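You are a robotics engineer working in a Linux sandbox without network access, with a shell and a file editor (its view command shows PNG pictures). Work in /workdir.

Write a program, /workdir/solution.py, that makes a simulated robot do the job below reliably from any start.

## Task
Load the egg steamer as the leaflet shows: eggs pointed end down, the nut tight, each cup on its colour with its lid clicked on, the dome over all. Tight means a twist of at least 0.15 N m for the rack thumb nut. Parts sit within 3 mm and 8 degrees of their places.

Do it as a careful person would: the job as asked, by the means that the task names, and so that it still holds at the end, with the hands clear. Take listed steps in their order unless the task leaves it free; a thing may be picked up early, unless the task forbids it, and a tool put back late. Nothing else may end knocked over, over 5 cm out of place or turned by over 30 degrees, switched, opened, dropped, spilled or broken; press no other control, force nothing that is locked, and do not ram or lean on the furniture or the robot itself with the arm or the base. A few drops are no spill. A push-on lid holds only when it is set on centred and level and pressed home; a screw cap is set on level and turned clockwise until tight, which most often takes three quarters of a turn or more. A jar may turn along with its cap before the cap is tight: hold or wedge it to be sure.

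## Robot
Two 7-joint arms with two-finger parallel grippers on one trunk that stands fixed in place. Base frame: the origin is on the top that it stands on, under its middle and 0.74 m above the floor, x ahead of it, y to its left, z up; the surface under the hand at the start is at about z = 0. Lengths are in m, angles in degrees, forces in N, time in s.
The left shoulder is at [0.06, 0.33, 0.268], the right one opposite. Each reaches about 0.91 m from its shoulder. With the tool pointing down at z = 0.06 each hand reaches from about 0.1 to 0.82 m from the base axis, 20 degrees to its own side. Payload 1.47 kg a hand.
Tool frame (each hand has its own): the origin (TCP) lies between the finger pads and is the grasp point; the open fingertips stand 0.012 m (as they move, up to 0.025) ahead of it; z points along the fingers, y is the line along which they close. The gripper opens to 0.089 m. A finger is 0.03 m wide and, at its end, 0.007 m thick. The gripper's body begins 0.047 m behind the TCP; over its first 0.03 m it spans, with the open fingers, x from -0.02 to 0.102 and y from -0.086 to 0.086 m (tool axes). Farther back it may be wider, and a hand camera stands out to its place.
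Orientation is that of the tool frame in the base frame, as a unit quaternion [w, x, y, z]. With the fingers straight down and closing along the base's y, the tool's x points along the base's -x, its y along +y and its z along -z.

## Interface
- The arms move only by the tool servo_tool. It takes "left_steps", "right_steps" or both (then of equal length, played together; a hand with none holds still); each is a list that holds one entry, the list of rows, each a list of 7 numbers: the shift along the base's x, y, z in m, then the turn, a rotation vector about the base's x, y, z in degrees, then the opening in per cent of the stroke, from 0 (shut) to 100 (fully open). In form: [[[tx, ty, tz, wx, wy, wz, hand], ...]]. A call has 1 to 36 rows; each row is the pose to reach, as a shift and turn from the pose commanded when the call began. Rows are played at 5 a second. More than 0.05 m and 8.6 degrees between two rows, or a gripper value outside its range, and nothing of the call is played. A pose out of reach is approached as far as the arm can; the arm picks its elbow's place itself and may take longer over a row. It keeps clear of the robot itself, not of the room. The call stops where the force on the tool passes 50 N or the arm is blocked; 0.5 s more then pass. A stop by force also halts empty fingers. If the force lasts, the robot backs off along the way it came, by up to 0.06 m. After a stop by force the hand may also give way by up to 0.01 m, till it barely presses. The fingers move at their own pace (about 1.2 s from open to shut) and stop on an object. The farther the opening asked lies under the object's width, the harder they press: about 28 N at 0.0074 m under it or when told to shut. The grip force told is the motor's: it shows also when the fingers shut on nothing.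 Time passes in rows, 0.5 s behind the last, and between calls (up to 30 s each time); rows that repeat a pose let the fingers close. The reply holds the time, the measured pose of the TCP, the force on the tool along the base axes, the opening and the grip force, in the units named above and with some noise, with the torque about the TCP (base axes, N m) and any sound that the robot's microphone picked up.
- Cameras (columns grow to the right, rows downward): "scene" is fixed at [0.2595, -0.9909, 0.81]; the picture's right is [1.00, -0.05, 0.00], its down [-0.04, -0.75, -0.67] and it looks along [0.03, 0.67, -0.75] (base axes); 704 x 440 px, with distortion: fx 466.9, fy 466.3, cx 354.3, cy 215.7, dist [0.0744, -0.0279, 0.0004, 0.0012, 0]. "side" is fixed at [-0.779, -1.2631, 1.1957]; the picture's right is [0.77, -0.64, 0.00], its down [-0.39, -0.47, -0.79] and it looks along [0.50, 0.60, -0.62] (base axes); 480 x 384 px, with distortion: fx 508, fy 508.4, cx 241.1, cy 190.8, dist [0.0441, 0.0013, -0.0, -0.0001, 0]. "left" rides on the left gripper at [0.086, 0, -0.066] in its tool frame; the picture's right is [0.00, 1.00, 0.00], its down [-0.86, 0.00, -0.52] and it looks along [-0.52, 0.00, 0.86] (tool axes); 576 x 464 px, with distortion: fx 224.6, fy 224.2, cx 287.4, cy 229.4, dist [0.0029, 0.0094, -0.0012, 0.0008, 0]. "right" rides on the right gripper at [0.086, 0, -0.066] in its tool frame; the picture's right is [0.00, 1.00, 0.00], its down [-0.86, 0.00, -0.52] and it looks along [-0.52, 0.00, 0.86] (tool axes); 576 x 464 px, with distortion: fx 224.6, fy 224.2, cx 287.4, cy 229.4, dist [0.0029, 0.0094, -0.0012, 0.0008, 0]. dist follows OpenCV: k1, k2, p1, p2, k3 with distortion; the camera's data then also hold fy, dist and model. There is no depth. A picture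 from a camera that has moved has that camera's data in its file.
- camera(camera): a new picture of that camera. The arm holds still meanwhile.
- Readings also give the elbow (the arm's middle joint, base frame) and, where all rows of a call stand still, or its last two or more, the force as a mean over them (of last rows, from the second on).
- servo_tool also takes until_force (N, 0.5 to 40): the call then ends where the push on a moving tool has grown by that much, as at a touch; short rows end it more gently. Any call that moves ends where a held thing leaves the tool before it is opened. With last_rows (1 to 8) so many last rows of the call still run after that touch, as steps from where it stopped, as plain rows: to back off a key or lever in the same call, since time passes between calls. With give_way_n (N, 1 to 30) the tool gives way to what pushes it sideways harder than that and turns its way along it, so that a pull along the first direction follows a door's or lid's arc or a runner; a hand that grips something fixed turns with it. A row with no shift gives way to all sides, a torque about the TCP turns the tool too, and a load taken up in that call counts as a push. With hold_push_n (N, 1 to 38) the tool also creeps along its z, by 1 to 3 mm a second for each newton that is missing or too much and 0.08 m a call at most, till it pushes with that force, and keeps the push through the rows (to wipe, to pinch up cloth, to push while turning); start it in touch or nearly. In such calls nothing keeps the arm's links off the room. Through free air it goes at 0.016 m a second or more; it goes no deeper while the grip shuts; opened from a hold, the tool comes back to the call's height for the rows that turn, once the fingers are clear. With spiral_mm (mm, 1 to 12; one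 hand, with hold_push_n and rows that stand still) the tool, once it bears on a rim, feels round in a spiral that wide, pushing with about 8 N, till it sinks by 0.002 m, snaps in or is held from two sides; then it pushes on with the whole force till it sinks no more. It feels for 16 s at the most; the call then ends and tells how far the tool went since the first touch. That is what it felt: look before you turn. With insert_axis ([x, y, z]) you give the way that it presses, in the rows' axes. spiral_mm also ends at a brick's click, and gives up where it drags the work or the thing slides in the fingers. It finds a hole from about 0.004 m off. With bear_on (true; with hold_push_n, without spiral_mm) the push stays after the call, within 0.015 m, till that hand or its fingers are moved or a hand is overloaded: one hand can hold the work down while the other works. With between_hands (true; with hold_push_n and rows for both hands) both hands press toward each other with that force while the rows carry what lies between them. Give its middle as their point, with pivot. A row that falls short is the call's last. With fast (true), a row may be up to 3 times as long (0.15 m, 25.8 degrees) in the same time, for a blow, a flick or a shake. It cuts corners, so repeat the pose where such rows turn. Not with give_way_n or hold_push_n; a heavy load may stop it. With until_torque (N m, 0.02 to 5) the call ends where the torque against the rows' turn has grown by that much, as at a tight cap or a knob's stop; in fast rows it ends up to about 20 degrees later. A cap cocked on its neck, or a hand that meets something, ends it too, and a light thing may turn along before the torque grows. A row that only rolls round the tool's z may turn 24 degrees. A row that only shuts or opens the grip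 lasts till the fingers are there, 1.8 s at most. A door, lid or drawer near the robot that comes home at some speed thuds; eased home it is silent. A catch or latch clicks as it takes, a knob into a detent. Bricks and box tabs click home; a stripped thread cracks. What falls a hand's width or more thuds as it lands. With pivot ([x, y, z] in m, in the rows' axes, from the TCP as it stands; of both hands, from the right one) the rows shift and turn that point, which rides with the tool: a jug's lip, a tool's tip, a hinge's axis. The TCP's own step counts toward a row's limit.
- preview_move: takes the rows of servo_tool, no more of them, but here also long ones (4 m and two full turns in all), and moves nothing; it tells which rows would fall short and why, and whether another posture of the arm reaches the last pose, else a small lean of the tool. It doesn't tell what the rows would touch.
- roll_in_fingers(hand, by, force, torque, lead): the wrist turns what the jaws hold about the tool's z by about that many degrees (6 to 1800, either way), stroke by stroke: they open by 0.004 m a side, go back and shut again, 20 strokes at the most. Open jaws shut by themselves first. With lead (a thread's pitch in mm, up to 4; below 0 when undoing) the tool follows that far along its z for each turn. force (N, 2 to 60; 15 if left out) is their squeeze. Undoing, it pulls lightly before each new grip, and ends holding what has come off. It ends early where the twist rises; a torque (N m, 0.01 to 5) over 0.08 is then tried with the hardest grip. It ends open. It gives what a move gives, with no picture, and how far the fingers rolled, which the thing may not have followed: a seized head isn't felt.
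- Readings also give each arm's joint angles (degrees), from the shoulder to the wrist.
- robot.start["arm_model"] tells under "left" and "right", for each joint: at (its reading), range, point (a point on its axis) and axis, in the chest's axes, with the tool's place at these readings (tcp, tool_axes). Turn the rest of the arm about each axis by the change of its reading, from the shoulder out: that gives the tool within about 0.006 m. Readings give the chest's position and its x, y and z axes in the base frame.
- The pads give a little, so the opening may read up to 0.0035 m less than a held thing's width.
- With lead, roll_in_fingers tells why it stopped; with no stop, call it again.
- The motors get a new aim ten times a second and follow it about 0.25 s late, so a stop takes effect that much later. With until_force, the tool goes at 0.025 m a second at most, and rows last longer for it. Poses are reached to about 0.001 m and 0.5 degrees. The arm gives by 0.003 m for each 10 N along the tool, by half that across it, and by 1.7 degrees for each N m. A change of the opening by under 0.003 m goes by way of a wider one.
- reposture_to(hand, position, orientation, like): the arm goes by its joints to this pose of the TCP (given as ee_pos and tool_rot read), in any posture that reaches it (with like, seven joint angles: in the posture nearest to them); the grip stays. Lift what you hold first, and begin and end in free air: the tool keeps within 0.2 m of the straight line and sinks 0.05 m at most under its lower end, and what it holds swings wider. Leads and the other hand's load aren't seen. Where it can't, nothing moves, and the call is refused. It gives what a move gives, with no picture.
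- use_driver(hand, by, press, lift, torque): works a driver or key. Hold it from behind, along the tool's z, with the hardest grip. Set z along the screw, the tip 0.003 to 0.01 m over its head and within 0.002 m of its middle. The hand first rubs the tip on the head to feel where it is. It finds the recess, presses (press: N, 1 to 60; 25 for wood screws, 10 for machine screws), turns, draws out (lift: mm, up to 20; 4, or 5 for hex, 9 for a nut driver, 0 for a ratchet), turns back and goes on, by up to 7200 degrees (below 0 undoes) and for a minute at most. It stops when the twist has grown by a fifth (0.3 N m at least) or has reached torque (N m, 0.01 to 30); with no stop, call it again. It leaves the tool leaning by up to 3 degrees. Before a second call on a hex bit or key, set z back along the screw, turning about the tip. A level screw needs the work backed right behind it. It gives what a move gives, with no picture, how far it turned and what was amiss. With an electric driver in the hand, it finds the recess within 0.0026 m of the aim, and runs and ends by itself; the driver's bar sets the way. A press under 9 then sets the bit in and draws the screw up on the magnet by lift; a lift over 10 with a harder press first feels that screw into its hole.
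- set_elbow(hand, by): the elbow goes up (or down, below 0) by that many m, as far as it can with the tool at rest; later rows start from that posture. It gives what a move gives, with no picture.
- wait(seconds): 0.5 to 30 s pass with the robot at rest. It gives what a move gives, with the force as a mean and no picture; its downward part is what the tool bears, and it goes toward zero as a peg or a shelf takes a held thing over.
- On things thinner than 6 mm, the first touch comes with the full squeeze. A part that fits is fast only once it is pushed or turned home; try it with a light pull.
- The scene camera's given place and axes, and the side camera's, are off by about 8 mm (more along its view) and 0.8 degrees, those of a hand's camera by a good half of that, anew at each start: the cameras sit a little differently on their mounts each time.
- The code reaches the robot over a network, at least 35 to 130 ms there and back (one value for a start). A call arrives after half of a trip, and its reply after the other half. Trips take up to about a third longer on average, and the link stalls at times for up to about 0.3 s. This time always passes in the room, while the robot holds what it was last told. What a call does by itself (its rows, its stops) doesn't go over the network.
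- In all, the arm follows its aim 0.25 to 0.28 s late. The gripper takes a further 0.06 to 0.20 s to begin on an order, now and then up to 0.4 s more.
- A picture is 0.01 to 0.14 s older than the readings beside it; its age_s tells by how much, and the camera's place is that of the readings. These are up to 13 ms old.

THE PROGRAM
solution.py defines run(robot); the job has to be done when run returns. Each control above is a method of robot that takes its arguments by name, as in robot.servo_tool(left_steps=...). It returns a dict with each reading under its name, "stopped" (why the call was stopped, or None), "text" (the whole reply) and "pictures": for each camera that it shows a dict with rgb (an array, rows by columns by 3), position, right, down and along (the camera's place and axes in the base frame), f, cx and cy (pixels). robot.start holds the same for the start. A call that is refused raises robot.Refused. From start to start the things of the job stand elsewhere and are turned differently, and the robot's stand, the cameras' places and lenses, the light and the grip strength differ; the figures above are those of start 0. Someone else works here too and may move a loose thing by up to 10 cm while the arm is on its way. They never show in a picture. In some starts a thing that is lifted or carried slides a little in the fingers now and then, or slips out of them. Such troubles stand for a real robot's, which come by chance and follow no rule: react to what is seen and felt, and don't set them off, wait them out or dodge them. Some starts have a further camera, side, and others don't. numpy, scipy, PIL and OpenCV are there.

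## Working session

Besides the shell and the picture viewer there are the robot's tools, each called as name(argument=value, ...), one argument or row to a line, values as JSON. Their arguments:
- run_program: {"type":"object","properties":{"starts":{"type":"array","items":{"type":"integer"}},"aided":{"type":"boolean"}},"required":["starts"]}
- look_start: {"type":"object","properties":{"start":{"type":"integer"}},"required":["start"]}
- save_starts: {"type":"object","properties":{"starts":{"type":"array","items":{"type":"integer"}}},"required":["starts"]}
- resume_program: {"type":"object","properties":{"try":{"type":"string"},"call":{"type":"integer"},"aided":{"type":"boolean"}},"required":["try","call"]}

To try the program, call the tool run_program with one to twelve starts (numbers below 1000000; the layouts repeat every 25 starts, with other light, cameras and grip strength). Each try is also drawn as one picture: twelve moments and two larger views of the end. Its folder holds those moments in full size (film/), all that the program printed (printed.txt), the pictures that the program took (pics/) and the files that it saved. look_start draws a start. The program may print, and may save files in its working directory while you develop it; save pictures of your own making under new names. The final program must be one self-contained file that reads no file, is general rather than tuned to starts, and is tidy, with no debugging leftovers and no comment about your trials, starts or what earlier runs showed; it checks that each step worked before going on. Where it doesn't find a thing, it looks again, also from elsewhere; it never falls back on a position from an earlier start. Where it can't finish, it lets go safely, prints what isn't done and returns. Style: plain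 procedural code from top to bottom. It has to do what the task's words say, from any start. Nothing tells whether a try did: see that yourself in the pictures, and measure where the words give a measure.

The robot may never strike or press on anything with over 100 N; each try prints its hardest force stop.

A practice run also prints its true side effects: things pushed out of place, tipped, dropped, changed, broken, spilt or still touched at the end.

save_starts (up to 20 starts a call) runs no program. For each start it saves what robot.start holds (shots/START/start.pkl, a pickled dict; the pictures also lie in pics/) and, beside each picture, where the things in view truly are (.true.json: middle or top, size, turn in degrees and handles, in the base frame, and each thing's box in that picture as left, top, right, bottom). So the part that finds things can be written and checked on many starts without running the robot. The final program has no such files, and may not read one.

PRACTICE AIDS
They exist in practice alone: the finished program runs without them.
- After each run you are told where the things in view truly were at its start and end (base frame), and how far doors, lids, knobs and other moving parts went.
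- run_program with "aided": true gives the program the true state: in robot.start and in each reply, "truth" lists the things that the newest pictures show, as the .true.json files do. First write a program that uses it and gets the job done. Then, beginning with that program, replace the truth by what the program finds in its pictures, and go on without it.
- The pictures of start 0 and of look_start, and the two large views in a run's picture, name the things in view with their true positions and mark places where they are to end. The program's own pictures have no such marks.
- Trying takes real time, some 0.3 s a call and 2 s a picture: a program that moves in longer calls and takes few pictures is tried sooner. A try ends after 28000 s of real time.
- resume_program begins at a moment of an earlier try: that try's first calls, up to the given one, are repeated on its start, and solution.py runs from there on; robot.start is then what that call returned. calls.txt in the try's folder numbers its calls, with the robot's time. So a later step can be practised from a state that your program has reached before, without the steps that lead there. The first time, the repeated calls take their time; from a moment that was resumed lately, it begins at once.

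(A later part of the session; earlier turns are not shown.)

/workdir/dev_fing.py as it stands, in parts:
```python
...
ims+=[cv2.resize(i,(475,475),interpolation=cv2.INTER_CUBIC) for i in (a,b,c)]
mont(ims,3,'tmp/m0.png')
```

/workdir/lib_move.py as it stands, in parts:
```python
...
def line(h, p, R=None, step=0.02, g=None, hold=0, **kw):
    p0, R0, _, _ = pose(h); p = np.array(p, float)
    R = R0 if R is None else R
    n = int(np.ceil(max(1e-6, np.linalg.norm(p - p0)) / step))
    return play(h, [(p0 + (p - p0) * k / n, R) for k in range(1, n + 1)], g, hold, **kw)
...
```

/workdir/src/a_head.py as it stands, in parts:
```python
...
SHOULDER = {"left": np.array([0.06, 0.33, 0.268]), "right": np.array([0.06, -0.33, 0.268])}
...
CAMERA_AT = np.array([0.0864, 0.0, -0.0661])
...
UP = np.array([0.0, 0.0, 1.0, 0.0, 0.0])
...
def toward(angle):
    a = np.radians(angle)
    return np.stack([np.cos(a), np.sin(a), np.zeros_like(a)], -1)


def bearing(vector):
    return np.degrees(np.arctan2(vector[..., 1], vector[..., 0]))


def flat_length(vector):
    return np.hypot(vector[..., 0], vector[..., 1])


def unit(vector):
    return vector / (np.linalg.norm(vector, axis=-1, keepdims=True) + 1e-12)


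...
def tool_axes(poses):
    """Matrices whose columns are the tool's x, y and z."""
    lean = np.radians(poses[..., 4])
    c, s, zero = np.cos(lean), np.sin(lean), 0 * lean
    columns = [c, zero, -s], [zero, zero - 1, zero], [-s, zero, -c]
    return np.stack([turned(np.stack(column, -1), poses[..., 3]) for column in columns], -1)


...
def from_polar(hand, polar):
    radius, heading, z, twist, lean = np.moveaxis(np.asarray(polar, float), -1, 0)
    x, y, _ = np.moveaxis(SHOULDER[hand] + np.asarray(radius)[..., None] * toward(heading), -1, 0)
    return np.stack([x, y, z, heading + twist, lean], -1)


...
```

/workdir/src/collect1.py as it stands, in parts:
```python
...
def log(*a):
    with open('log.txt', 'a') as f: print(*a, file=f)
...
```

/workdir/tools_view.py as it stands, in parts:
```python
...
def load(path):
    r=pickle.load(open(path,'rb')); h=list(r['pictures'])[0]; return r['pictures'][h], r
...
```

```bash
cd /workdir; cat runs/013_start1/log.txt | cut -c1-200 | tail -8; echo; cat runs/013_start15/log.txt | cut -c1-200; grep -h "STOP\|elbow" runs/013*/log.txt | cut -c1-250; python3 - <<'E'
import re,glob,numpy as np
for f in sorted(glob.glob('/workdir/runs/013*/log.txt')):
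    for l in open(f):
        if l.startswith('go'):
            e=np.array(l.split('err [')[1].split(']')[0].split(),float)
            if np.abs(e[:3]).max()>5 or np.abs(e[3:]).max()>1.5: print(f.split('/')[-2],l.strip())
E
```

```text
go left [  0.45 -75.     0.3    0.     0.  ] err [-0.8 -0.5  0.4  0.2  0.2] [38.6, -6.9, 34.5, 111.2, 4.0, 74.6, -3.0]
go left [ 4.23000e-01 -3.93080e+01  1.15000e-01  1.28234e+02  0.00000e+00] err [-0.  -0.4  0.7  0.2 -0.1] [16.0, 0.9, 23.5, 136.2, -0.8, 42.9, 129.1]
go left [  0.415 -43.694   0.132  47.62  -25.   ] err [-0.5 -0.3 -0.7 -0.3  0. ] [21.9, -10.1, 27.7, 149.5, -33.6, 28.3, 81.7]
go left [  0.446 -42.62    0.115 -43.454   0.   ] err [-0.2  0.4  0.4  0.2  0.2] [34.7, 4.8, 8.0, 131.5, -1.2, 43.7, -42.3]
go left [ 4.12000e-01 -4.48050e+01  1.11000e-01 -1.26269e+02  1.00000e+01] err [ 0.9 -0.1 -0.2 -0.1 -0.1] [35.1, -3.1, 12.4, 143.6, -13.4, 34.7, -112.8]
go left [  0.45 -70.     0.25 -90.     0.  ] err [-0.2 -0.5 -0.4 -0.1  0.1] [45.5, -4.7, 23.9, 118.1, 2.0, 66.3, -91.6]
go left [  0.572 -76.562   0.185 -92.628  10.   ] err [14.4 70.9 35.6  4.9 -5.5] [49.0, 8.3, 27.4, 109.3, -9.3, 63.6, -83.8]
go left [  0.607 -69.19    0.161   0.      0.   ] err [-68.5  82.9  58.2 -95.1   4.6] [49.0, 8.2, 27.4, 109.6, -9.3, 63.3, -83.8]

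left [0.3886, -0.0477, 0.2998] [39.3, 4.2, 10.1, 100.2, -0.8, 75.6, -130.4]
right [0.5498, -0.3303, 0.2997] [105.2, -39.4, -80.9, 100.3, -38.9, 87.7, -151.2]
go right [  0.33 -10.     0.3    0.   -10.  ] err [ 0.8 -0.7 -0.7 -0.  -0.2] [25.3, -43.2, -26.2, 140.1, -21.3, 70.9, 19.4]
go left [  0.33  10.     0.3    0.   -10.  ] err [-0.7 -0.1 -0.1 -0.1  0.3] [-7.4, -37.9, -1.9, 140.8, -1.5, 67.4, 1.3]
go right [  0.33  25.     0.3    0.   -10.  ] err [ 0.   1.6 -1.1  0.3  0.1] [45.6, -39.5, -15.5, 140.7, -12.0, 68.1, 10.9]
go right [  0.33 -45.     0.3    0.   -10.  ] err [-2.2 -0.7 -0.1  0.1  0.2] [4.6, -49.4, -35.2, 139.1, -30.5, 76.3, 28.1]
elbow [-28.8, -39.1, -12.6, 140.8, -9.4, 68.0, 8.4] None
go right [  0.33 -80.     0.3    0.   -10.  ] err [ 0.5 -1.8  1.9 -0.3 -0.4] [-48.4, -42.0, -23.6, 139.9, -18.7, 70.1, 17.5]
go left [  0.33 -25.     0.3    0.   -10.  ] err [ 1.7 -0.1  1.7  0.4 -0.3] [11.7, -38.6, 10.1, 140.6, 7.6, 67.4, -6.7]
go left [  0.33 -60.     0.3    0.   -10.  ] err [-0.2  2.4  0.1 -0.5  0.3] [31.8, -41.4, 21.1, 140.4, 16.5, 70.1, -15.9]
go left [  0.45 -75.     0.3    0.     0.  ] err [-0.4 -2.3 -0.3  0.4 -0.2] [32.4, -7.3, 40.1, 111.2, 5.2, 74.2, -3.6]
go left [ 3.73000e-01 -2.99090e+01  1.15000e-01  1.27999e+02  0.00000e+00] err [-0.5  0.   0.4 -0.1 -0.2] [-0.6, -9.5, 30.8, 146.2, 7.0, 42.1, 122.7]
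go left [  0.366 -34.887   0.132  47.977 -25.   ] err [-0.2 -0.3  1.1 -0.1  0.3] [11.8, -22.5, 31.9, 159.3, -19.1, 27.3, 72.2]
go left [  0.396 -33.651   0.115 -43.26    0.   ] err [ 0.1 -0.1 -0.7 -0.2 -0. ] [38.9, -3.8, -5.2, 141.8, -0.8, 41.8, -42.8]
go left [ 3.63000e-01 -3.61530e+01  1.11000e-01 -1.25758e+02  1.00000e+01] err [-0.7  0.7 -0.7 -0.1 -0. ] [43.5, -12.5, -4.3, 153.4, -16.6, 34.7, -109.5]
go left [  0.45 -70.     0.25 -90.     0.  ] err [ 2.2 -1.1  0.9 -0.1 -0.1] [57.7, -4.1, 11.7, 117.6, 1.0, 66.6, -91.1]
go left [  0.568 -67.336   0.185 -92.586  10.   ] err [ 0.1  0.2 -0.3  0.3  0.2] [64.0, 21.3, 8.3, 97.0, -14.8, 63.1, -81.2]
go left [  0.604 -59.922   0.161   0.      0.   ] err [-2.   0.4  0.2 -0.1 -0.1] [63.8, 28.9, -4.4, 88.9, 1.8, 62.2, -1.0]
go left [ 0.4   -8.539  0.158  0.     0.   ] err [-1.4  0.1 -0.5 -0.2 -0. ] [35.5, -9.2, -26.7, 138.3, -4.7, 50.0, 3.5]
go left [  0.174 -31.866   0.138   0.     15.   ] err [1.4 1.9 0.1 0.2 0.1] [45.3, -44.9, -13.9, 166.2, -9.3, 73.3, 8.9]
go left [ 0.249  0.279  0.106  0.    15.   ] err [ 0.1 -1.9 -0.7  0.2  0.2] [30.9, -23.1, -31.8, 156.7, -12.7, 59.3, 11.3]
go left [ 0.4 10.   0.3  0.   0. ] err [-1.3 -1.3  0.7 -0.2 -0.4] [29.5, -19.7, -33.9, 121.2, -10.9, 75.1, 9.6]
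go right [ 0.35 20.    0.28  0.    0.  ] err [-2.   2.9 -0.6  0.   0.2] [5.4, -25.7, 12.9, 132.4, 5.4, 73.0, -4.5]
go right [ 5.51000e-01  5.31410e+01  1.15000e-01 -1.28643e+02  0.00000e+00] err [ 1.5 -1.5  0.1 -0.1 -0.2] [27.0, 25.2, 29.1, 106.5, -15.5, 52.2, 139.1]
go right [  0.543  56.502   0.132 -47.004 -25.   ] err [ 0.1 -1.3  0.6 -0.1  0.1] [27.0, 15.7, 36.0, 121.7, -48.5, 39.5, 88.2]
go right [ 0.574 55.7    0.115 43.798  0.   ] err [ 0.9 -0.4 -1.5 -0.  -0.1] [11.7, 40.1, 54.5, 98.6, -36.7, 60.9, -21.0]
go right [5.40000e-01 5.73470e+01 1.11000e-01 1.27151e+02 1.00000e+01] err [-1.   1.2  0.9  0.1  0.2] [1.0, 40.1, 68.8, 112.3, -56.0, 59.4, -88.3]
go right [ 0.35 20.    0.28  0.    0.  ] err [-0.4 -1.2  0.6  0.   0.2] [-103.7, 37.5, 136.2, 131.0, -25.7, 79.4, 24.1]
go right [ 0.472 -7.321  0.224  0.     0.   ] err [ 1.1 -0.1  0.7  0.1 -0.2] [-90.8, 18.7, 90.4, 115.8, -20.7, 65.7, 15.7]
go right [  0.3  -40.     0.25   0.     0.  ] err [-0.1  0.1 -2.1  0.1 -0. ] [-157.1, 55.9, 134.0, 142.0, -36.5, 84.8, 36.3]
go right [  0.25 -50.     0.13   0.    10.  ] err [-0.6  1.3  0.  -0.2  0.4] [-163.6, 59.9, 117.4, 154.9, -45.9, 81.0, 41.8]
go right [  0.35 -30.     0.25   0.     0.  ] err [-0.7 -1.   1.3 -0.1 -0.2] [-138.8, 49.1, 126.0, 133.8, -38.5, 82.4, 35.3]
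elbow [-28.8, -39.1, -12.6, 140.8, -9.4, 68.0, 8.4] None
013_start1 go left [  0.572 -76.562   0.185 -92.628  10.   ] err [14.4 70.9 35.6  4.9 -5.5] [49.0, 8.3, 27.4, 109.3, -9.3, 63.6, -83.8]
013_start1 go left [  0.607 -69.19    0.161   0.      0.   ] err [-68.5  82.9  58.2 -95.1   4.6] [49.0, 8.2, 27.4, 109.6, -9.3, 63.3, -83.8]
013_start2 go left [  0.6   -78.732   0.185 -92.982  10.   ] err [ 31.1 120.6  47.3   8.3  -6.6] [46.8, 4.5, 27.8, 111.6, -5.9, 64.6, -86.3]
013_start2 go left [  0.636 -71.714   0.161   0.      0.   ] err [-51.  136.2  70.9 -91.6   3.3] [46.8, 4.3, 27.8, 111.7, -5.9, 64.5, -86.3]
013_start3 go left [  0.593 -80.877   0.185 -92.89   10.   ] err [ 49.1 120.8  50.4  10.2  -7.6] [38.6, 3.5, 36.1, 112.4, -5.0, 64.9, -86.8]
013_start3 go left [  0.628 -73.766   0.161   0.      0.   ] err [-32.4 139.4  74.  -89.8   2.4] [38.6, 3.4, 36.1, 112.5, -4.9, 64.8, -86.9]
013_start4 go left [  0.62  -75.911   0.185 -93.203  10.   ] err [  2.6 136.3  51.4   7.2  -7.9] [12.9, 8.0, 62.6, 110.8, -10.0, 66.3, -82.6]
013_start4 go left [  0.656 -69.113   0.161   0.      0.   ] err [-80.2 148.   75.  -92.9   2.1] [12.8, 7.8, 62.6, 110.9, -9.9, 66.2, -82.7]
013_start5 go left [  0.616 -77.768   0.185 -93.158  10.   ] err [ 20.9 136.4  50.1   8.3  -7.8] [2.6, 12.2, 75.1, 111.3, -15.2, 66.5, -79.0]
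013_start5 go left [  0.652 -70.927   0.161   0.      0.   ] err [-60.6 151.1  73.3 -91.7   2.2] [2.5, 12.0, 75.0, 111.3, -15.1, 66.5, -79.2]
013_start6 go left [  0.645 -72.795   0.185 -93.465  10.   ] err [-24.6 134.5  45.1   4.2  -7.3] [11.1, 17.8, 67.9, 106.7, -20.7, 68.2, -75.8]
013_start6 go left [  0.681 -66.26    0.161   0.      0.   ] err [-107.8  141.7   68.7  -95.8    2.8] [11.0, 17.6, 68.0, 106.9, -20.7, 68.0, -75.8]
013_start7 go left [  0.616 -78.458   0.185 -93.165  10.   ] err [ 27.3 137.8  50.5   9.1  -7.5] [45.8, 4.2, 28.2, 111.4, -5.0, 65.1, -86.5]
013_start7 go left [  0.652 -71.623   0.161   0.      0.   ] err [-55.1 153.   73.9 -90.8   2.5] [45.7, 4.1, 28.2, 111.5, -4.9, 65.0, -86.5]
013_start8 go left [  0.603 -80.265   0.185 -93.018  10.   ] err [ 40.1 127.1  45.4   9.7  -7.4] [52.4, 4.0, 22.4, 112.2, -4.5, 64.3, -86.9]
013_start8 go left [  0.639 -73.283   0.161   0.      0.   ] err [-41.4 145.   69.1 -90.3   2.6] [52.3, 3.9, 22.4, 112.4, -4.5, 64.1, -87.0]
013_start9 go left [  0.61  -80.375   0.185 -93.094  10.   ] err [ 44.2 135.7  48.5  10.2  -7.4] [44.0, 4.1, 30.5, 111.8, -5.2, 65.0, -86.6]
013_start9 go left [  0.646 -73.469   0.161   0.      0.   ] err [-37.5 153.8  72.2 -89.7   2.6] [44.0, 3.9, 30.5, 112.0, -5.1, 64.9, -86.6]
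```

```bash
cd /workdir; python3 - <<'E'
import pickle,glob,re,collections
A=[]
for f in sorted(glob.glob('runs/013*/prev.pkl')): A+=[(*a,f.split('/')[1]) for a in pickle.load(open(f,'rb'))]
print(len(A))
C=collections.Counter(re.sub(r'[-\d.]+','#',a[4]) for a in A)
for k,v in C.most_common(14): print(v,repr(k[:420]))
r=pickle.load(open('runs/013_start2/lb0.pkl','rb')); print([l for l in r['reading']['text'].split('\n') if not l.startswith(('left_','right_','chest'))], r['reading']['right_elbow'], r['reading']['left_elbow'])
E
```

```text
660
447 'every row is in reach'
53 "right hand would fall short: row #, # (row #: the arm would meet the robot's body; short by # m and # degrees; no clear posture reaches the last pose from here)"
33 'right hand would fall short: row #, # (row #: the arm is stretched; short by # m and # degrees; no clear posture reaches the last pose from here; it does with the tool turned by [#, #, #] degrees about the base axes)'
24 "right hand would fall short: row # (row #: the arm would meet the robot's body; short by # m and # degrees; no clear posture reaches the last pose from here; it does with the tool turned by [#, #, #] degrees about the base axes)"
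19 'right hand would fall short: row #, # (row #: the arm is stretched; short by # m and # degrees; no clear posture reaches the last pose from here)'
18 "right hand would fall short: row # (row #: the arm would meet the robot's body; short by # m and # degrees; another posture of the arm reaches the last pose)"
18 "right hand would fall short: row #, # (row #: the arm would meet the robot's body; short by # m and # degrees; no clear posture reaches the last pose from here; it does with the tool turned by [#, #, #] degrees about the base axes)"
13 "right hand would fall short: row #, # (row #: the arm would meet the robot's body; short by # m and # degrees; another posture of the arm reaches the last pose)"
10 'right hand would fall short: row #, # (row #: the arm is stretched; short by # m and # degrees; another posture of the arm reaches the last pose)'
8 'right hand would fall short: row # (row #: joint #, # at its end (# is at the shoulder); short by # m and # degrees; another posture of the arm reaches the last pose)'
6 'right hand would fall short: row # (row #: the arm is stretched; short by # m and # degrees; another posture of the arm reaches the last pose)'
2 'right hand would fall short: row #, # (row #: joint # at its end (# is at the shoulder); short by # m and # degrees; no clear posture reaches the last pose from here; it does with the tool turned by [#, #, #] degrees about the base axes)'
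2 "right hand would fall short: row # (row #: the arm would meet the robot's body; short by # m and # degrees; no clear posture reaches the last pose from here)"
1 'right hand would fall short: row #, # (row #: joint # at its end (# is at the shoulder); short by # m and # degrees; no clear posture reaches the last pose from here)'
['clock: 48.4', 'left hand out of reach, approached as far as the arm can: row 2 (row 2: the arm would meet the other arm; short by 0.023 m and 2.0 degrees)', "left joints allow a turn about the tool's z of: [90.0, 0.0]", 'head pan, tilt: [-21.7, 63.0]'] [-0.0025, -0.1997, 0.5279] [0.0865, 0.2664, 0.5623]
```

```bash
cd /workdir; cat > /tmp/reach.py <<'E'
def arm_shape(hand, poses):
    axis = tool_axes(poses)[..., 2]
    hinge = poses[..., :3] - 0.2468 * axis - SHOULDER[hand]
    forearm = toward(bearing(hinge))
    for _ in range(4):
        wrist = hinge - 0.076 * unit(forearm - axis * (forearm * axis).sum(-1, keepdims=True))
        span = np.linalg.norm(wrist, axis=-1)
        bend = np.arccos(np.clip((span**2 + 0.3512**2 - 0.2977**2) / (2 * span * 0.3512), -1, 1))
        slope = np.arctan2(wrist[..., 2], flat_length(wrist)) - bend - np.radians(12.75)
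        forearm = toward(bearing(wrist)) * np.cos(slope)[..., None] + np.sin(slope)[..., None] * UP[:3]
    return span, np.degrees(np.arccos((forearm * axis).sum(-1))), wrist, hinge
E
python3 - <<'E'
import pickle,glob,re,collections
exec(open('src/a_head.py').read()); exec(open('/tmp/reach.py').read())
A=[]
for f in sorted(glob.glob('runs/013*/prev.pkl')): A+=[(*a,f.split('/')[1]) for a in pickle.load(open(f,'rb'))]
P=from_polar('right',[[a[0],-30,a[1],a[2],a[3]] for a in A]); sp,j6,W,H=arm_shape('right',P)
def code(t):
    if 'every' in t: return '.'
    c='B' if 'body' in t else 'S' if 'stretched' in t else 'J'
    return c.lower() if 'another' in t else c
cs=np.array([code(a[4]) for a in A])
far=np.array([a[0]>.5 for a in A])
o=np.argsort(sp); print('far:',' '.join(f'{sp[i]:.3f}{cs[i]}' for i in o if far[i] and .6<sp[i]<.67))
print('far fails', [(round(sp[i],3),cs[i],int(j6[i]),A[i][3],int(A[i][2]),A[i][5][9:]) for i in o if far[i] and sp[i]<.64 and cs[i]!='.'])
cam=P[:,:3]+tool_axes(P)@CAMERA_AT-SHOULDER['right']; cr=flat_length(cam)
print('near')
for lo in np.arange(0.0,0.22,0.01):
    I=[i for i in o if not far[i] and lo<=sp[i]<lo+.01 and cr[i]>0.13]
    print(f'{lo:.2f}',''.join(cs[I]),[(int(A[i][0]*1e3),int(A[i][1]*1e3),int(A[i][2]),int(A[i][3])) for i in I if cs[i]!='.'][:7] if lo>.1 else '')
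print('cam'); 
for lo in np.arange(0.0,0.16,0.01): print(f'{lo:.2f}',''.join(cs[[i for i in o if not far[i] and lo<=cr[i]<lo+.01 and sp[i]>.15]]))
# check against logged joints
for l in open('runs/013_start15/log.txt'):
    if l.startswith('go left'):
        b=np.array(l.split('[')[1].split(']')[0].split(),float); s,j,_,_=arm_shape('left',from_polar('left',b)); print(round(float(j)),l.split('[')[-1].split(',')[5],end=';')
E
```

```text
far: 0.600. 0.600. 0.601. 0.601. 0.603. 0.605. 0.611. 0.612. 0.612. 0.613. 0.614. 0.615. 0.615. 0.624. 0.625. 0.627s 0.628. 0.629. 0.630s 0.632. 0.634s 0.634. 0.635s 0.637s 0.639s 0.639j 0.641s 0.641s 0.643s 0.643s 0.644s 0.644s 0.644s 0.646s 0.648s 0.649s 0.653S 0.653S 0.656S 0.659S 0.659S 0.660S 0.662J 0.664S 0.669S
far fails [(np.float64(0.627), np.str_('s'), 62, np.int64(10), -130, '11'), (np.float64(0.63), np.str_('s'), 80, np.int64(-20), 110, '11'), (np.float64(0.634), np.str_('s'), 83, np.int64(10), 8, '9'), (np.float64(0.635), np.str_('s'), 78, np.int64(-20), 112, '3'), (np.float64(0.637), np.str_('s'), 66, np.int64(10), -112, '4'), (np.float64(0.639), np.str_('s'), 81, np.int64(-20), -91, '7'), (np.float64(0.639), np.str_('j'), 94, np.int64(-30), -119, '5')]
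near
0.00  
0.01  
0.02  
0.03  
0.04 BB 
0.05 Bb 
0.06 BjBB 
0.07 bjBjBBBBB 
0.08 bbBjBB 
0.09 jjjjB 
0.10 B.B.bbBB.BbBBBB 
0.11 .bbB.BBBbbB.b..B [(166, 33, 69, 10), (184, 52, 7, 0), (147, 110, -76, 0), (162, 58, -104, 30), (167, 31, -105, 30), (101, 135, 66, 0), (250, 92, -140, 30)]
0.12 .....bBb...... [(114, 106, -8, 10), (111, 126, -61, 10), (202, 32, -54, 0)]
0.13 .B.BBBb.Bb..bBBB.. [(114, 111, -71, 20), (106, 126, -37, 10), (150, 35, 105, 40), (126, 143, 96, 10), (169, 116, -31, 0), (86, 140, -49, 10), (129, 33, 36, 20)]
0.14 .Bb..B.bbBbB.Bb..B....J..B [(133, 110, -90, 30), (141, 145, -29, 0), (117, 65, 67, 30), (107, 131, 1, 10), (279, 108, 162, 30), (108, 141, 50, 10), (134, 121, -41, 10)]
0.15 .....B.Bj.b..BB.B...B.B..BBB. [(112, 133, 63, 20), (92, 62, 24, 30), (226, 141, -162, 10), (141, 65, -38, 20), (109, 81, 54, 30), (130, 150, 67, 10), (102, 141, -63, 20)]
0.16 ...b....BB......B........BjB. [(125, 152, -45, 10), (100, 139, -42, 20), (110, 94, -52, 30), (122, 145, 66, 20), (103, 100, 41, 30), (242, 146, -160, 10), (128, 148, -69, 20)]
0.17 Bb.B.b.BB..B..B......B....B.. [(96, 124, 50, 30), (136, 155, -78, 20), (106, 76, 65, 40), (111, 133, -26, 20), (84, 152, -4, 20), (109, 74, -65, 40), (92, 118, -30, 30)]
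0.18 BBB.BB........Bb.............. [(88, 125, 18, 30), (104, 55, -51, 40), (88, 41, 31, 40), (128, 128, -63, 30), (131, 33, 69, 40), (116, 115, -69, 40), (134, 72, -38, 30)]
0.19 ......B...b.............B...... [(101, 93, -46, 40), (144, 100, -50, 30), (112, 98, -51, 40)]
0.20 ......B....B. [(103, 87, -27, 40), (104, 119, 42, 40)]
0.21 ...........Bb. [(86, 154, 33, 40), (149, 56, -54, 40)]
cam
0.00 
0.01 
0.02 
0.03 
0.04 
0.05 
0.06 
0.07 
0.08 
0.09 
0.10 
0.11 
0.12 
0.13 j
0.14 
0.15 .j
67  67.4;67  67.4;67  70.1;74  74.2;42  42.1;32  27.3;42  41.8;35  34.7;66  66.6;62  63.1;62  62.2;50  50.0;72  73.3;58  59.3;74  75.1;
```

```bash
cd /workdir; python3 - <<'E'
import pickle,glob,re,collections
exec(open('src/a_head.py').read()); exec(open('/tmp/reach.py').read())
A=[]
for f in sorted(glob.glob('runs/013*/prev.pkl')): A+=[(*a,f.split('/')[1]) for a in pickle.load(open(f,'rb'))]
A=[a for a in A if a[0]<.5]
def code(t):
    if 'every' in t: return '.'
    c='B' if 'body' in t else 'S' if 'stretched' in t else 'J'
    return c.lower() if 'another' in t else c
cs=np.array([code(a[4]) for a in A])
P=from_polar('right',[[a[0],-30,a[1],a[2],a[3]] for a in A]); sp,j6,W,H=arm_shape('right',P)
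P2=P.copy(); P2[:,2]=.22; sp2=arm_shape('right',P2)[0]
im=np.full((900,1800,3),255,np.uint8)
col={'.':(0,160,0),'B':(0,0,255),'b':(255,0,255),'j':(255,0,0),'J':(0,0,0)}
for a,c,h in zip(A,cs,H):
    k=int(a[3])//10; x=int(k%3*600+(a[0]-.07)*2400); y=int(k//3*450+20+abs(a[2])*2.5)
    rows=re.search(r'row ([\d, ]+)',a[4]); 
    cv2.circle(im,(x,y),int(3+a[1]*40),col[c],-1 if c=='.' or rows.group(1).strip()=='4' else 2)
for k in range(5):
    cv2.putText(im,f'lean {k*10}',(k%3*600+450,k//3*450+440),0,.8,(0,0,0),2)
    for r in (.1,.15,.2,.25,.3): x=int(k%3*600+(r-.07)*2400); cv2.line(im,(x,k//3*450),(x,k//3*450+440),(200,200,200)); cv2.putText(im,str(r),(x,k//3*450+12),0,.4,(0,0,0))
    for t in (0,45,90,135): cv2.line(im,(k%3*600,int(k//3*450+20+t*2.5)),(k%3*600+580,int(k//3*450+20+t*2.5)),(200,200,200))
cv2.imwrite('tmp/m0.png',im)
E
```

```text
(no output)
```

View /workdir/tmp/m0.png

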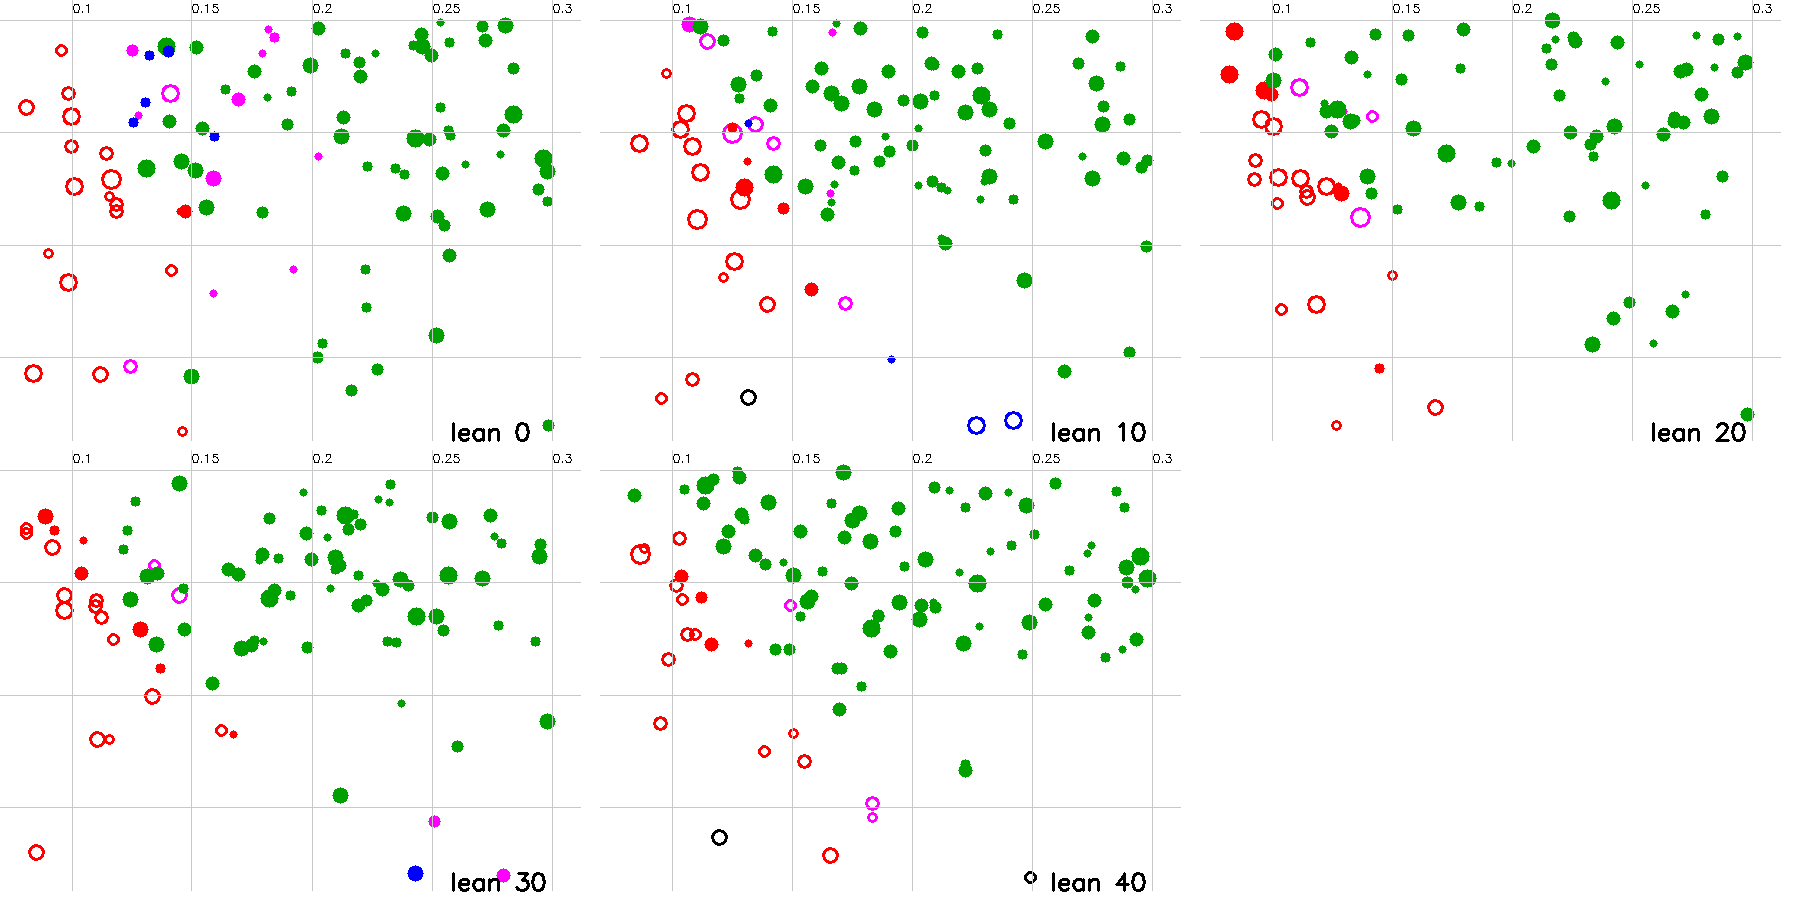

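```bash
cd /workdir; ls; ls src runs; cat src/a_head.py; cat src/collect1.py
```

```text
dev_ba.py
dev_core.py
dev_dims.py
dev_fing.py
dev_sec.py
lib_move.py
pics
runs
shots
solution.py
src
start0
tmp
tools_mont.py
tools_view.py
runs:
003_start0
004_start2
005_start0
006_start0
007_start0
008_start0
009_start0
010_start0
011_start0
012_start0
012_start25
013_start1
013_start10
013_start11
013_start15
013_start2
013_start3
013_start4
013_start5
013_start6
013_start7
013_start8
013_start9

src:
a_head.py
collect1.py
"""Load the egg steamer as its leaflet shows.

Order of work: egg rack, six eggs, tier post, cup rack, thumb nut, four cups,
four lids, dome. Parts are found by fitting their outlines to the pictures of
the hand cameras. Every part is looked at again before it is gripped, while it
is held and after it is set down.

Lengths are in m and angles in degrees. A hand pose is [x, y, z, yaw, lean]:
yaw is the direction in which the hand's camera stands out, and lean tips the
hand about the line along which its fingers close, camera downward.
"""
import re
from types import SimpleNamespace

import cv2
import numpy as np
from scipy.optimize import least_squares
from scipy.spatial.transform import Rotation

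HANDS = ("left", "right")
OTHER = {"left": "right", "right": "left"}
SHOULDER = {"left": np.array([0.06, 0.33, 0.268]), "right": np.array([0.06, -0.33, 0.268])}
STROKE = 0.089
CAMERA_AT = np.array([0.0864, 0.0, -0.0661])
CAMERA_AXES = np.array([[0.0, -0.8559, -0.5171], [1.0, 0.0, 0.0], [0.0, -0.5171, 0.8559]])
UP = np.array([0.0, 0.0, 1.0, 0.0, 0.0])

job = SimpleNamespace()


class Trouble(Exception):
    """A step did not go as it should."""


# ---------------------------------------------------------------- geometry

def wrap(angle, period=360):
    return (angle + period / 2) % period - period / 2


def toward(angle):
    a = np.radians(angle)
    return np.stack([np.cos(a), np.sin(a), np.zeros_like(a)], -1)


def bearing(vector):
    return np.degrees(np.arctan2(vector[..., 1], vector[..., 0]))


def flat_length(vector):
    return np.hypot(vector[..., 0], vector[..., 1])


def unit(vector):
    return vector / (np.linalg.norm(vector, axis=-1, keepdims=True) + 1e-12)


def turned(points, angle):
    c, s = np.cos(np.radians(angle)), np.sin(np.radians(angle))
    x, y = c * points[..., 0] - s * points[..., 1], s * points[..., 0] + c * points[..., 1]
    return np.stack([x, y, points[..., 2] + 0 * x], -1)


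def tool_axes(poses):
    """Matrices whose columns are the tool's x, y and z."""
    lean = np.radians(poses[..., 4])
    c, s, zero = np.cos(lean), np.sin(lean), 0 * lean
    columns = [c, zero, -s], [zero, zero - 1, zero], [-s, zero, -c]
    return np.stack([turned(np.stack(column, -1), poses[..., 3]) for column in columns], -1)


def to_polar(hand, poses):
    """Poses as radius, heading, height, wrist twist and lean about the hand's shoulder."""
    out = poses[..., :3] - SHOULDER[hand]
    heading = bearing(out)
    twist = wrap(poses[..., 3] - heading)
    return np.stack([flat_length(out), heading, poses[..., 2], twist, poses[..., 4]], -1)


def from_polar(hand, polar):
    radius, heading, z, twist, lean = np.moveaxis(np.asarray(polar, float), -1, 0)
    x, y, _ = np.moveaxis(SHOULDER[hand] + np.asarray(radius)[..., None] * toward(heading), -1, 0)
    return np.stack([x, y, z, heading + twist, lean], -1)


def grid(*axes):
    return np.stack(np.meshgrid(*axes, indexing="ij"), -1).reshape(-1, len(axes)).astype(float)

import pickle
def log(*a):
    with open('log.txt', 'a') as f: print(*a, file=f)
def measured(hand):
    w, x, y, z = job.reading[hand + "_tool_rot"]
    return np.array(job.reading[hand + "_ee_pos"]), Rotation.from_quat([x, y, z, w]).as_matrix()
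def pose_of(hand):
    p, R = measured(hand)
    return np.array([*p, np.degrees(np.arctan2(R[0,1], -R[1,1])), np.degrees(np.arctan2(-R[2,0], -R[2,2]))])
def rows_to(hand, poses, g):
    p, R = measured(hand)
    turns = Rotation.from_matrix(tool_axes(poses) @ R.T).as_rotvec(degrees=True)
    return np.column_stack([poses[:, :3] - p, turns, np.full(len(poses), g)])
def go(hand, goal, g=100):
    a = to_polar(hand, pose_of(hand)); b = to_polar(hand, goal)
    j7 = job.reading[hand + "_joint angles"][6] * (1 if hand == "left" else -1)
    a[3] = j7 + wrap(a[3] - j7)
    d = b - a
    n = int(np.ceil(max(1e-3, np.linalg.norm([d[0], d[2], np.radians(d[1]) * max(a[0], b[0])]) / 0.04, np.hypot(d[1] + d[3], 1.4 * d[4]) / 7)))
    P = from_polar(hand, a + d * np.r_[np.arange(1, n + 1) / n, 1][:, None])
    for k in range(0, len(P), 22):
        job.reading = job.robot.servo_tool(**{hand + '_steps': [rows_to(hand, P[k:k+22], g).tolist()]})
        if job.reading['stopped']: log('STOP', job.reading['stopped'])
    e = pose_of(hand) - goal; e[3] = wrap(e[3])
    log('go', hand, b.round(3), 'err', (e * [1e3, 1e3, 1e3, 1, 1]).round(1), job.reading[hand + '_joint angles'])
def snap(h, name):
    r = job.robot.camera(camera=h); r['reading'] = {k: v for k, v in job.reading.items() if k not in ('truth', 'pictures')}
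    pickle.dump(r, open(name + '.pkl', 'wb'))
    for t in r['truth']: job.truth[t['name']] = np.array(t['centre'])
def aim(h, target, dist, twist, lean, name):
    pose = np.array([*target, bearing(target - SHOULDER[h]) + twist, lean]); R = tool_axes(pose)
    pose[:3] -= R @ (CAMERA_AXES[:, 2] * dist + CAMERA_AT)
    go(h, pose); snap(h, name)
def run(robot):
    job.robot = robot; job.reading = robot.start; job.truth = {}
    for h in HANDS: log(h, robot.start[h + '_ee_pos'], robot.start[h + '_joint angles'])
    for h, hs in (('right', [-10]), ('left', [10]), ('right', [25, -45, -80]), ('left', [-25, -60])):
        for a in hs:
            go(h, from_polar(h, [0.33, a, 0.3, 0, -10]))
            if abs(job.reading[h + '_joint angles'][2]) > 30:
                job.reading = robot.set_elbow(hand=h, by=0.3); log('elbow', job.reading[h + '_joint angles'], job.reading['stopped'])
            snap(h, f'{h[0]}s{a}')
    go('left', from_polar('left', [0.45, -75, 0.3, 0, 0])); snap('left', 'ls-75')
    T = job.truth
    for k, (tw, le, d) in enumerate([(130, 0, .2), (45, -25, .22), (-45, 0, .2), (-130, 10, .2)]):
        aim('left', T['egg rack'], d, tw, le, f'lc{k}')
    go('left', from_polar('left', [0.45, -70, 0.25, -90, 0]))
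    aim('left', T['egg steamer base'], 0.26, -100, 10, 'lb0')
    aim('left', T['egg steamer base'], 0.22, 0, 0, 'lb1')
    aim('left', T['cup rack'], 0.25, 0, 0, 'lcr')
    aim('left', T['tier post'], 0.2, 0, 15, 'lpo')
    aim('left', T['rack thumb nut'], 0.2, 0, 15, 'lnu')
    go('left', from_polar('left', [0.4, 10, 0.3, 0, 0]))
    go('right', from_polar('right', [0.35, 20, 0.28, 0, 0]))
    for k, (tw, le, d) in enumerate([(-130, 0, .2), (-45, -25, .22), (45, 0, .2), (130, 10, .2)]):
        aim('right', T['egg rack'], d, tw, le, f'rc{k}')
    go('right', from_polar('right', [0.35, 20, 0.28, 0, 0]))
    aim('right', T['steamer dome'] + [0, 0, .07], 0.17, 0, 0, 'rdo')
    go('right', from_polar('right', [0.3, -40, 0.25, 0, 0]))
    go('right', from_polar('right', [0.25, -50, 0.13, 0, 10])); snap('right', 'rli')
    go('right', from_polar('right', [0.35, -30, 0.25, 0, 0]))
    rng = np.random.default_rng(); out = []
    for k in range(60):
        far = k % 4 == 0
        r = rng.uniform(.55, .8) if far else rng.uniform(.08, .3)
        tw = rng.uniform(-165, 165) if far or k % 4 == 1 else rng.uniform(-80, 80)
        le = rng.choice([-30, -20, -10, 0, 10, 20]) if far else rng.choice([0, 10, 20, 30, 40]); z = rng.uniform(.03, .16)
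        P = from_polar('right', [[.35, -30, .25, tw, 0], [.35, -30, .25, tw, le], [r, -30, .22, tw, le], [r, -30, z, tw, le]])
        a = robot.preview_move(right_steps=[rows_to('right', P, 50).tolist()])
        out.append((r, z, tw, le, a['text']))
    pickle.dump(out, open('prev.pkl', 'wb'))
```

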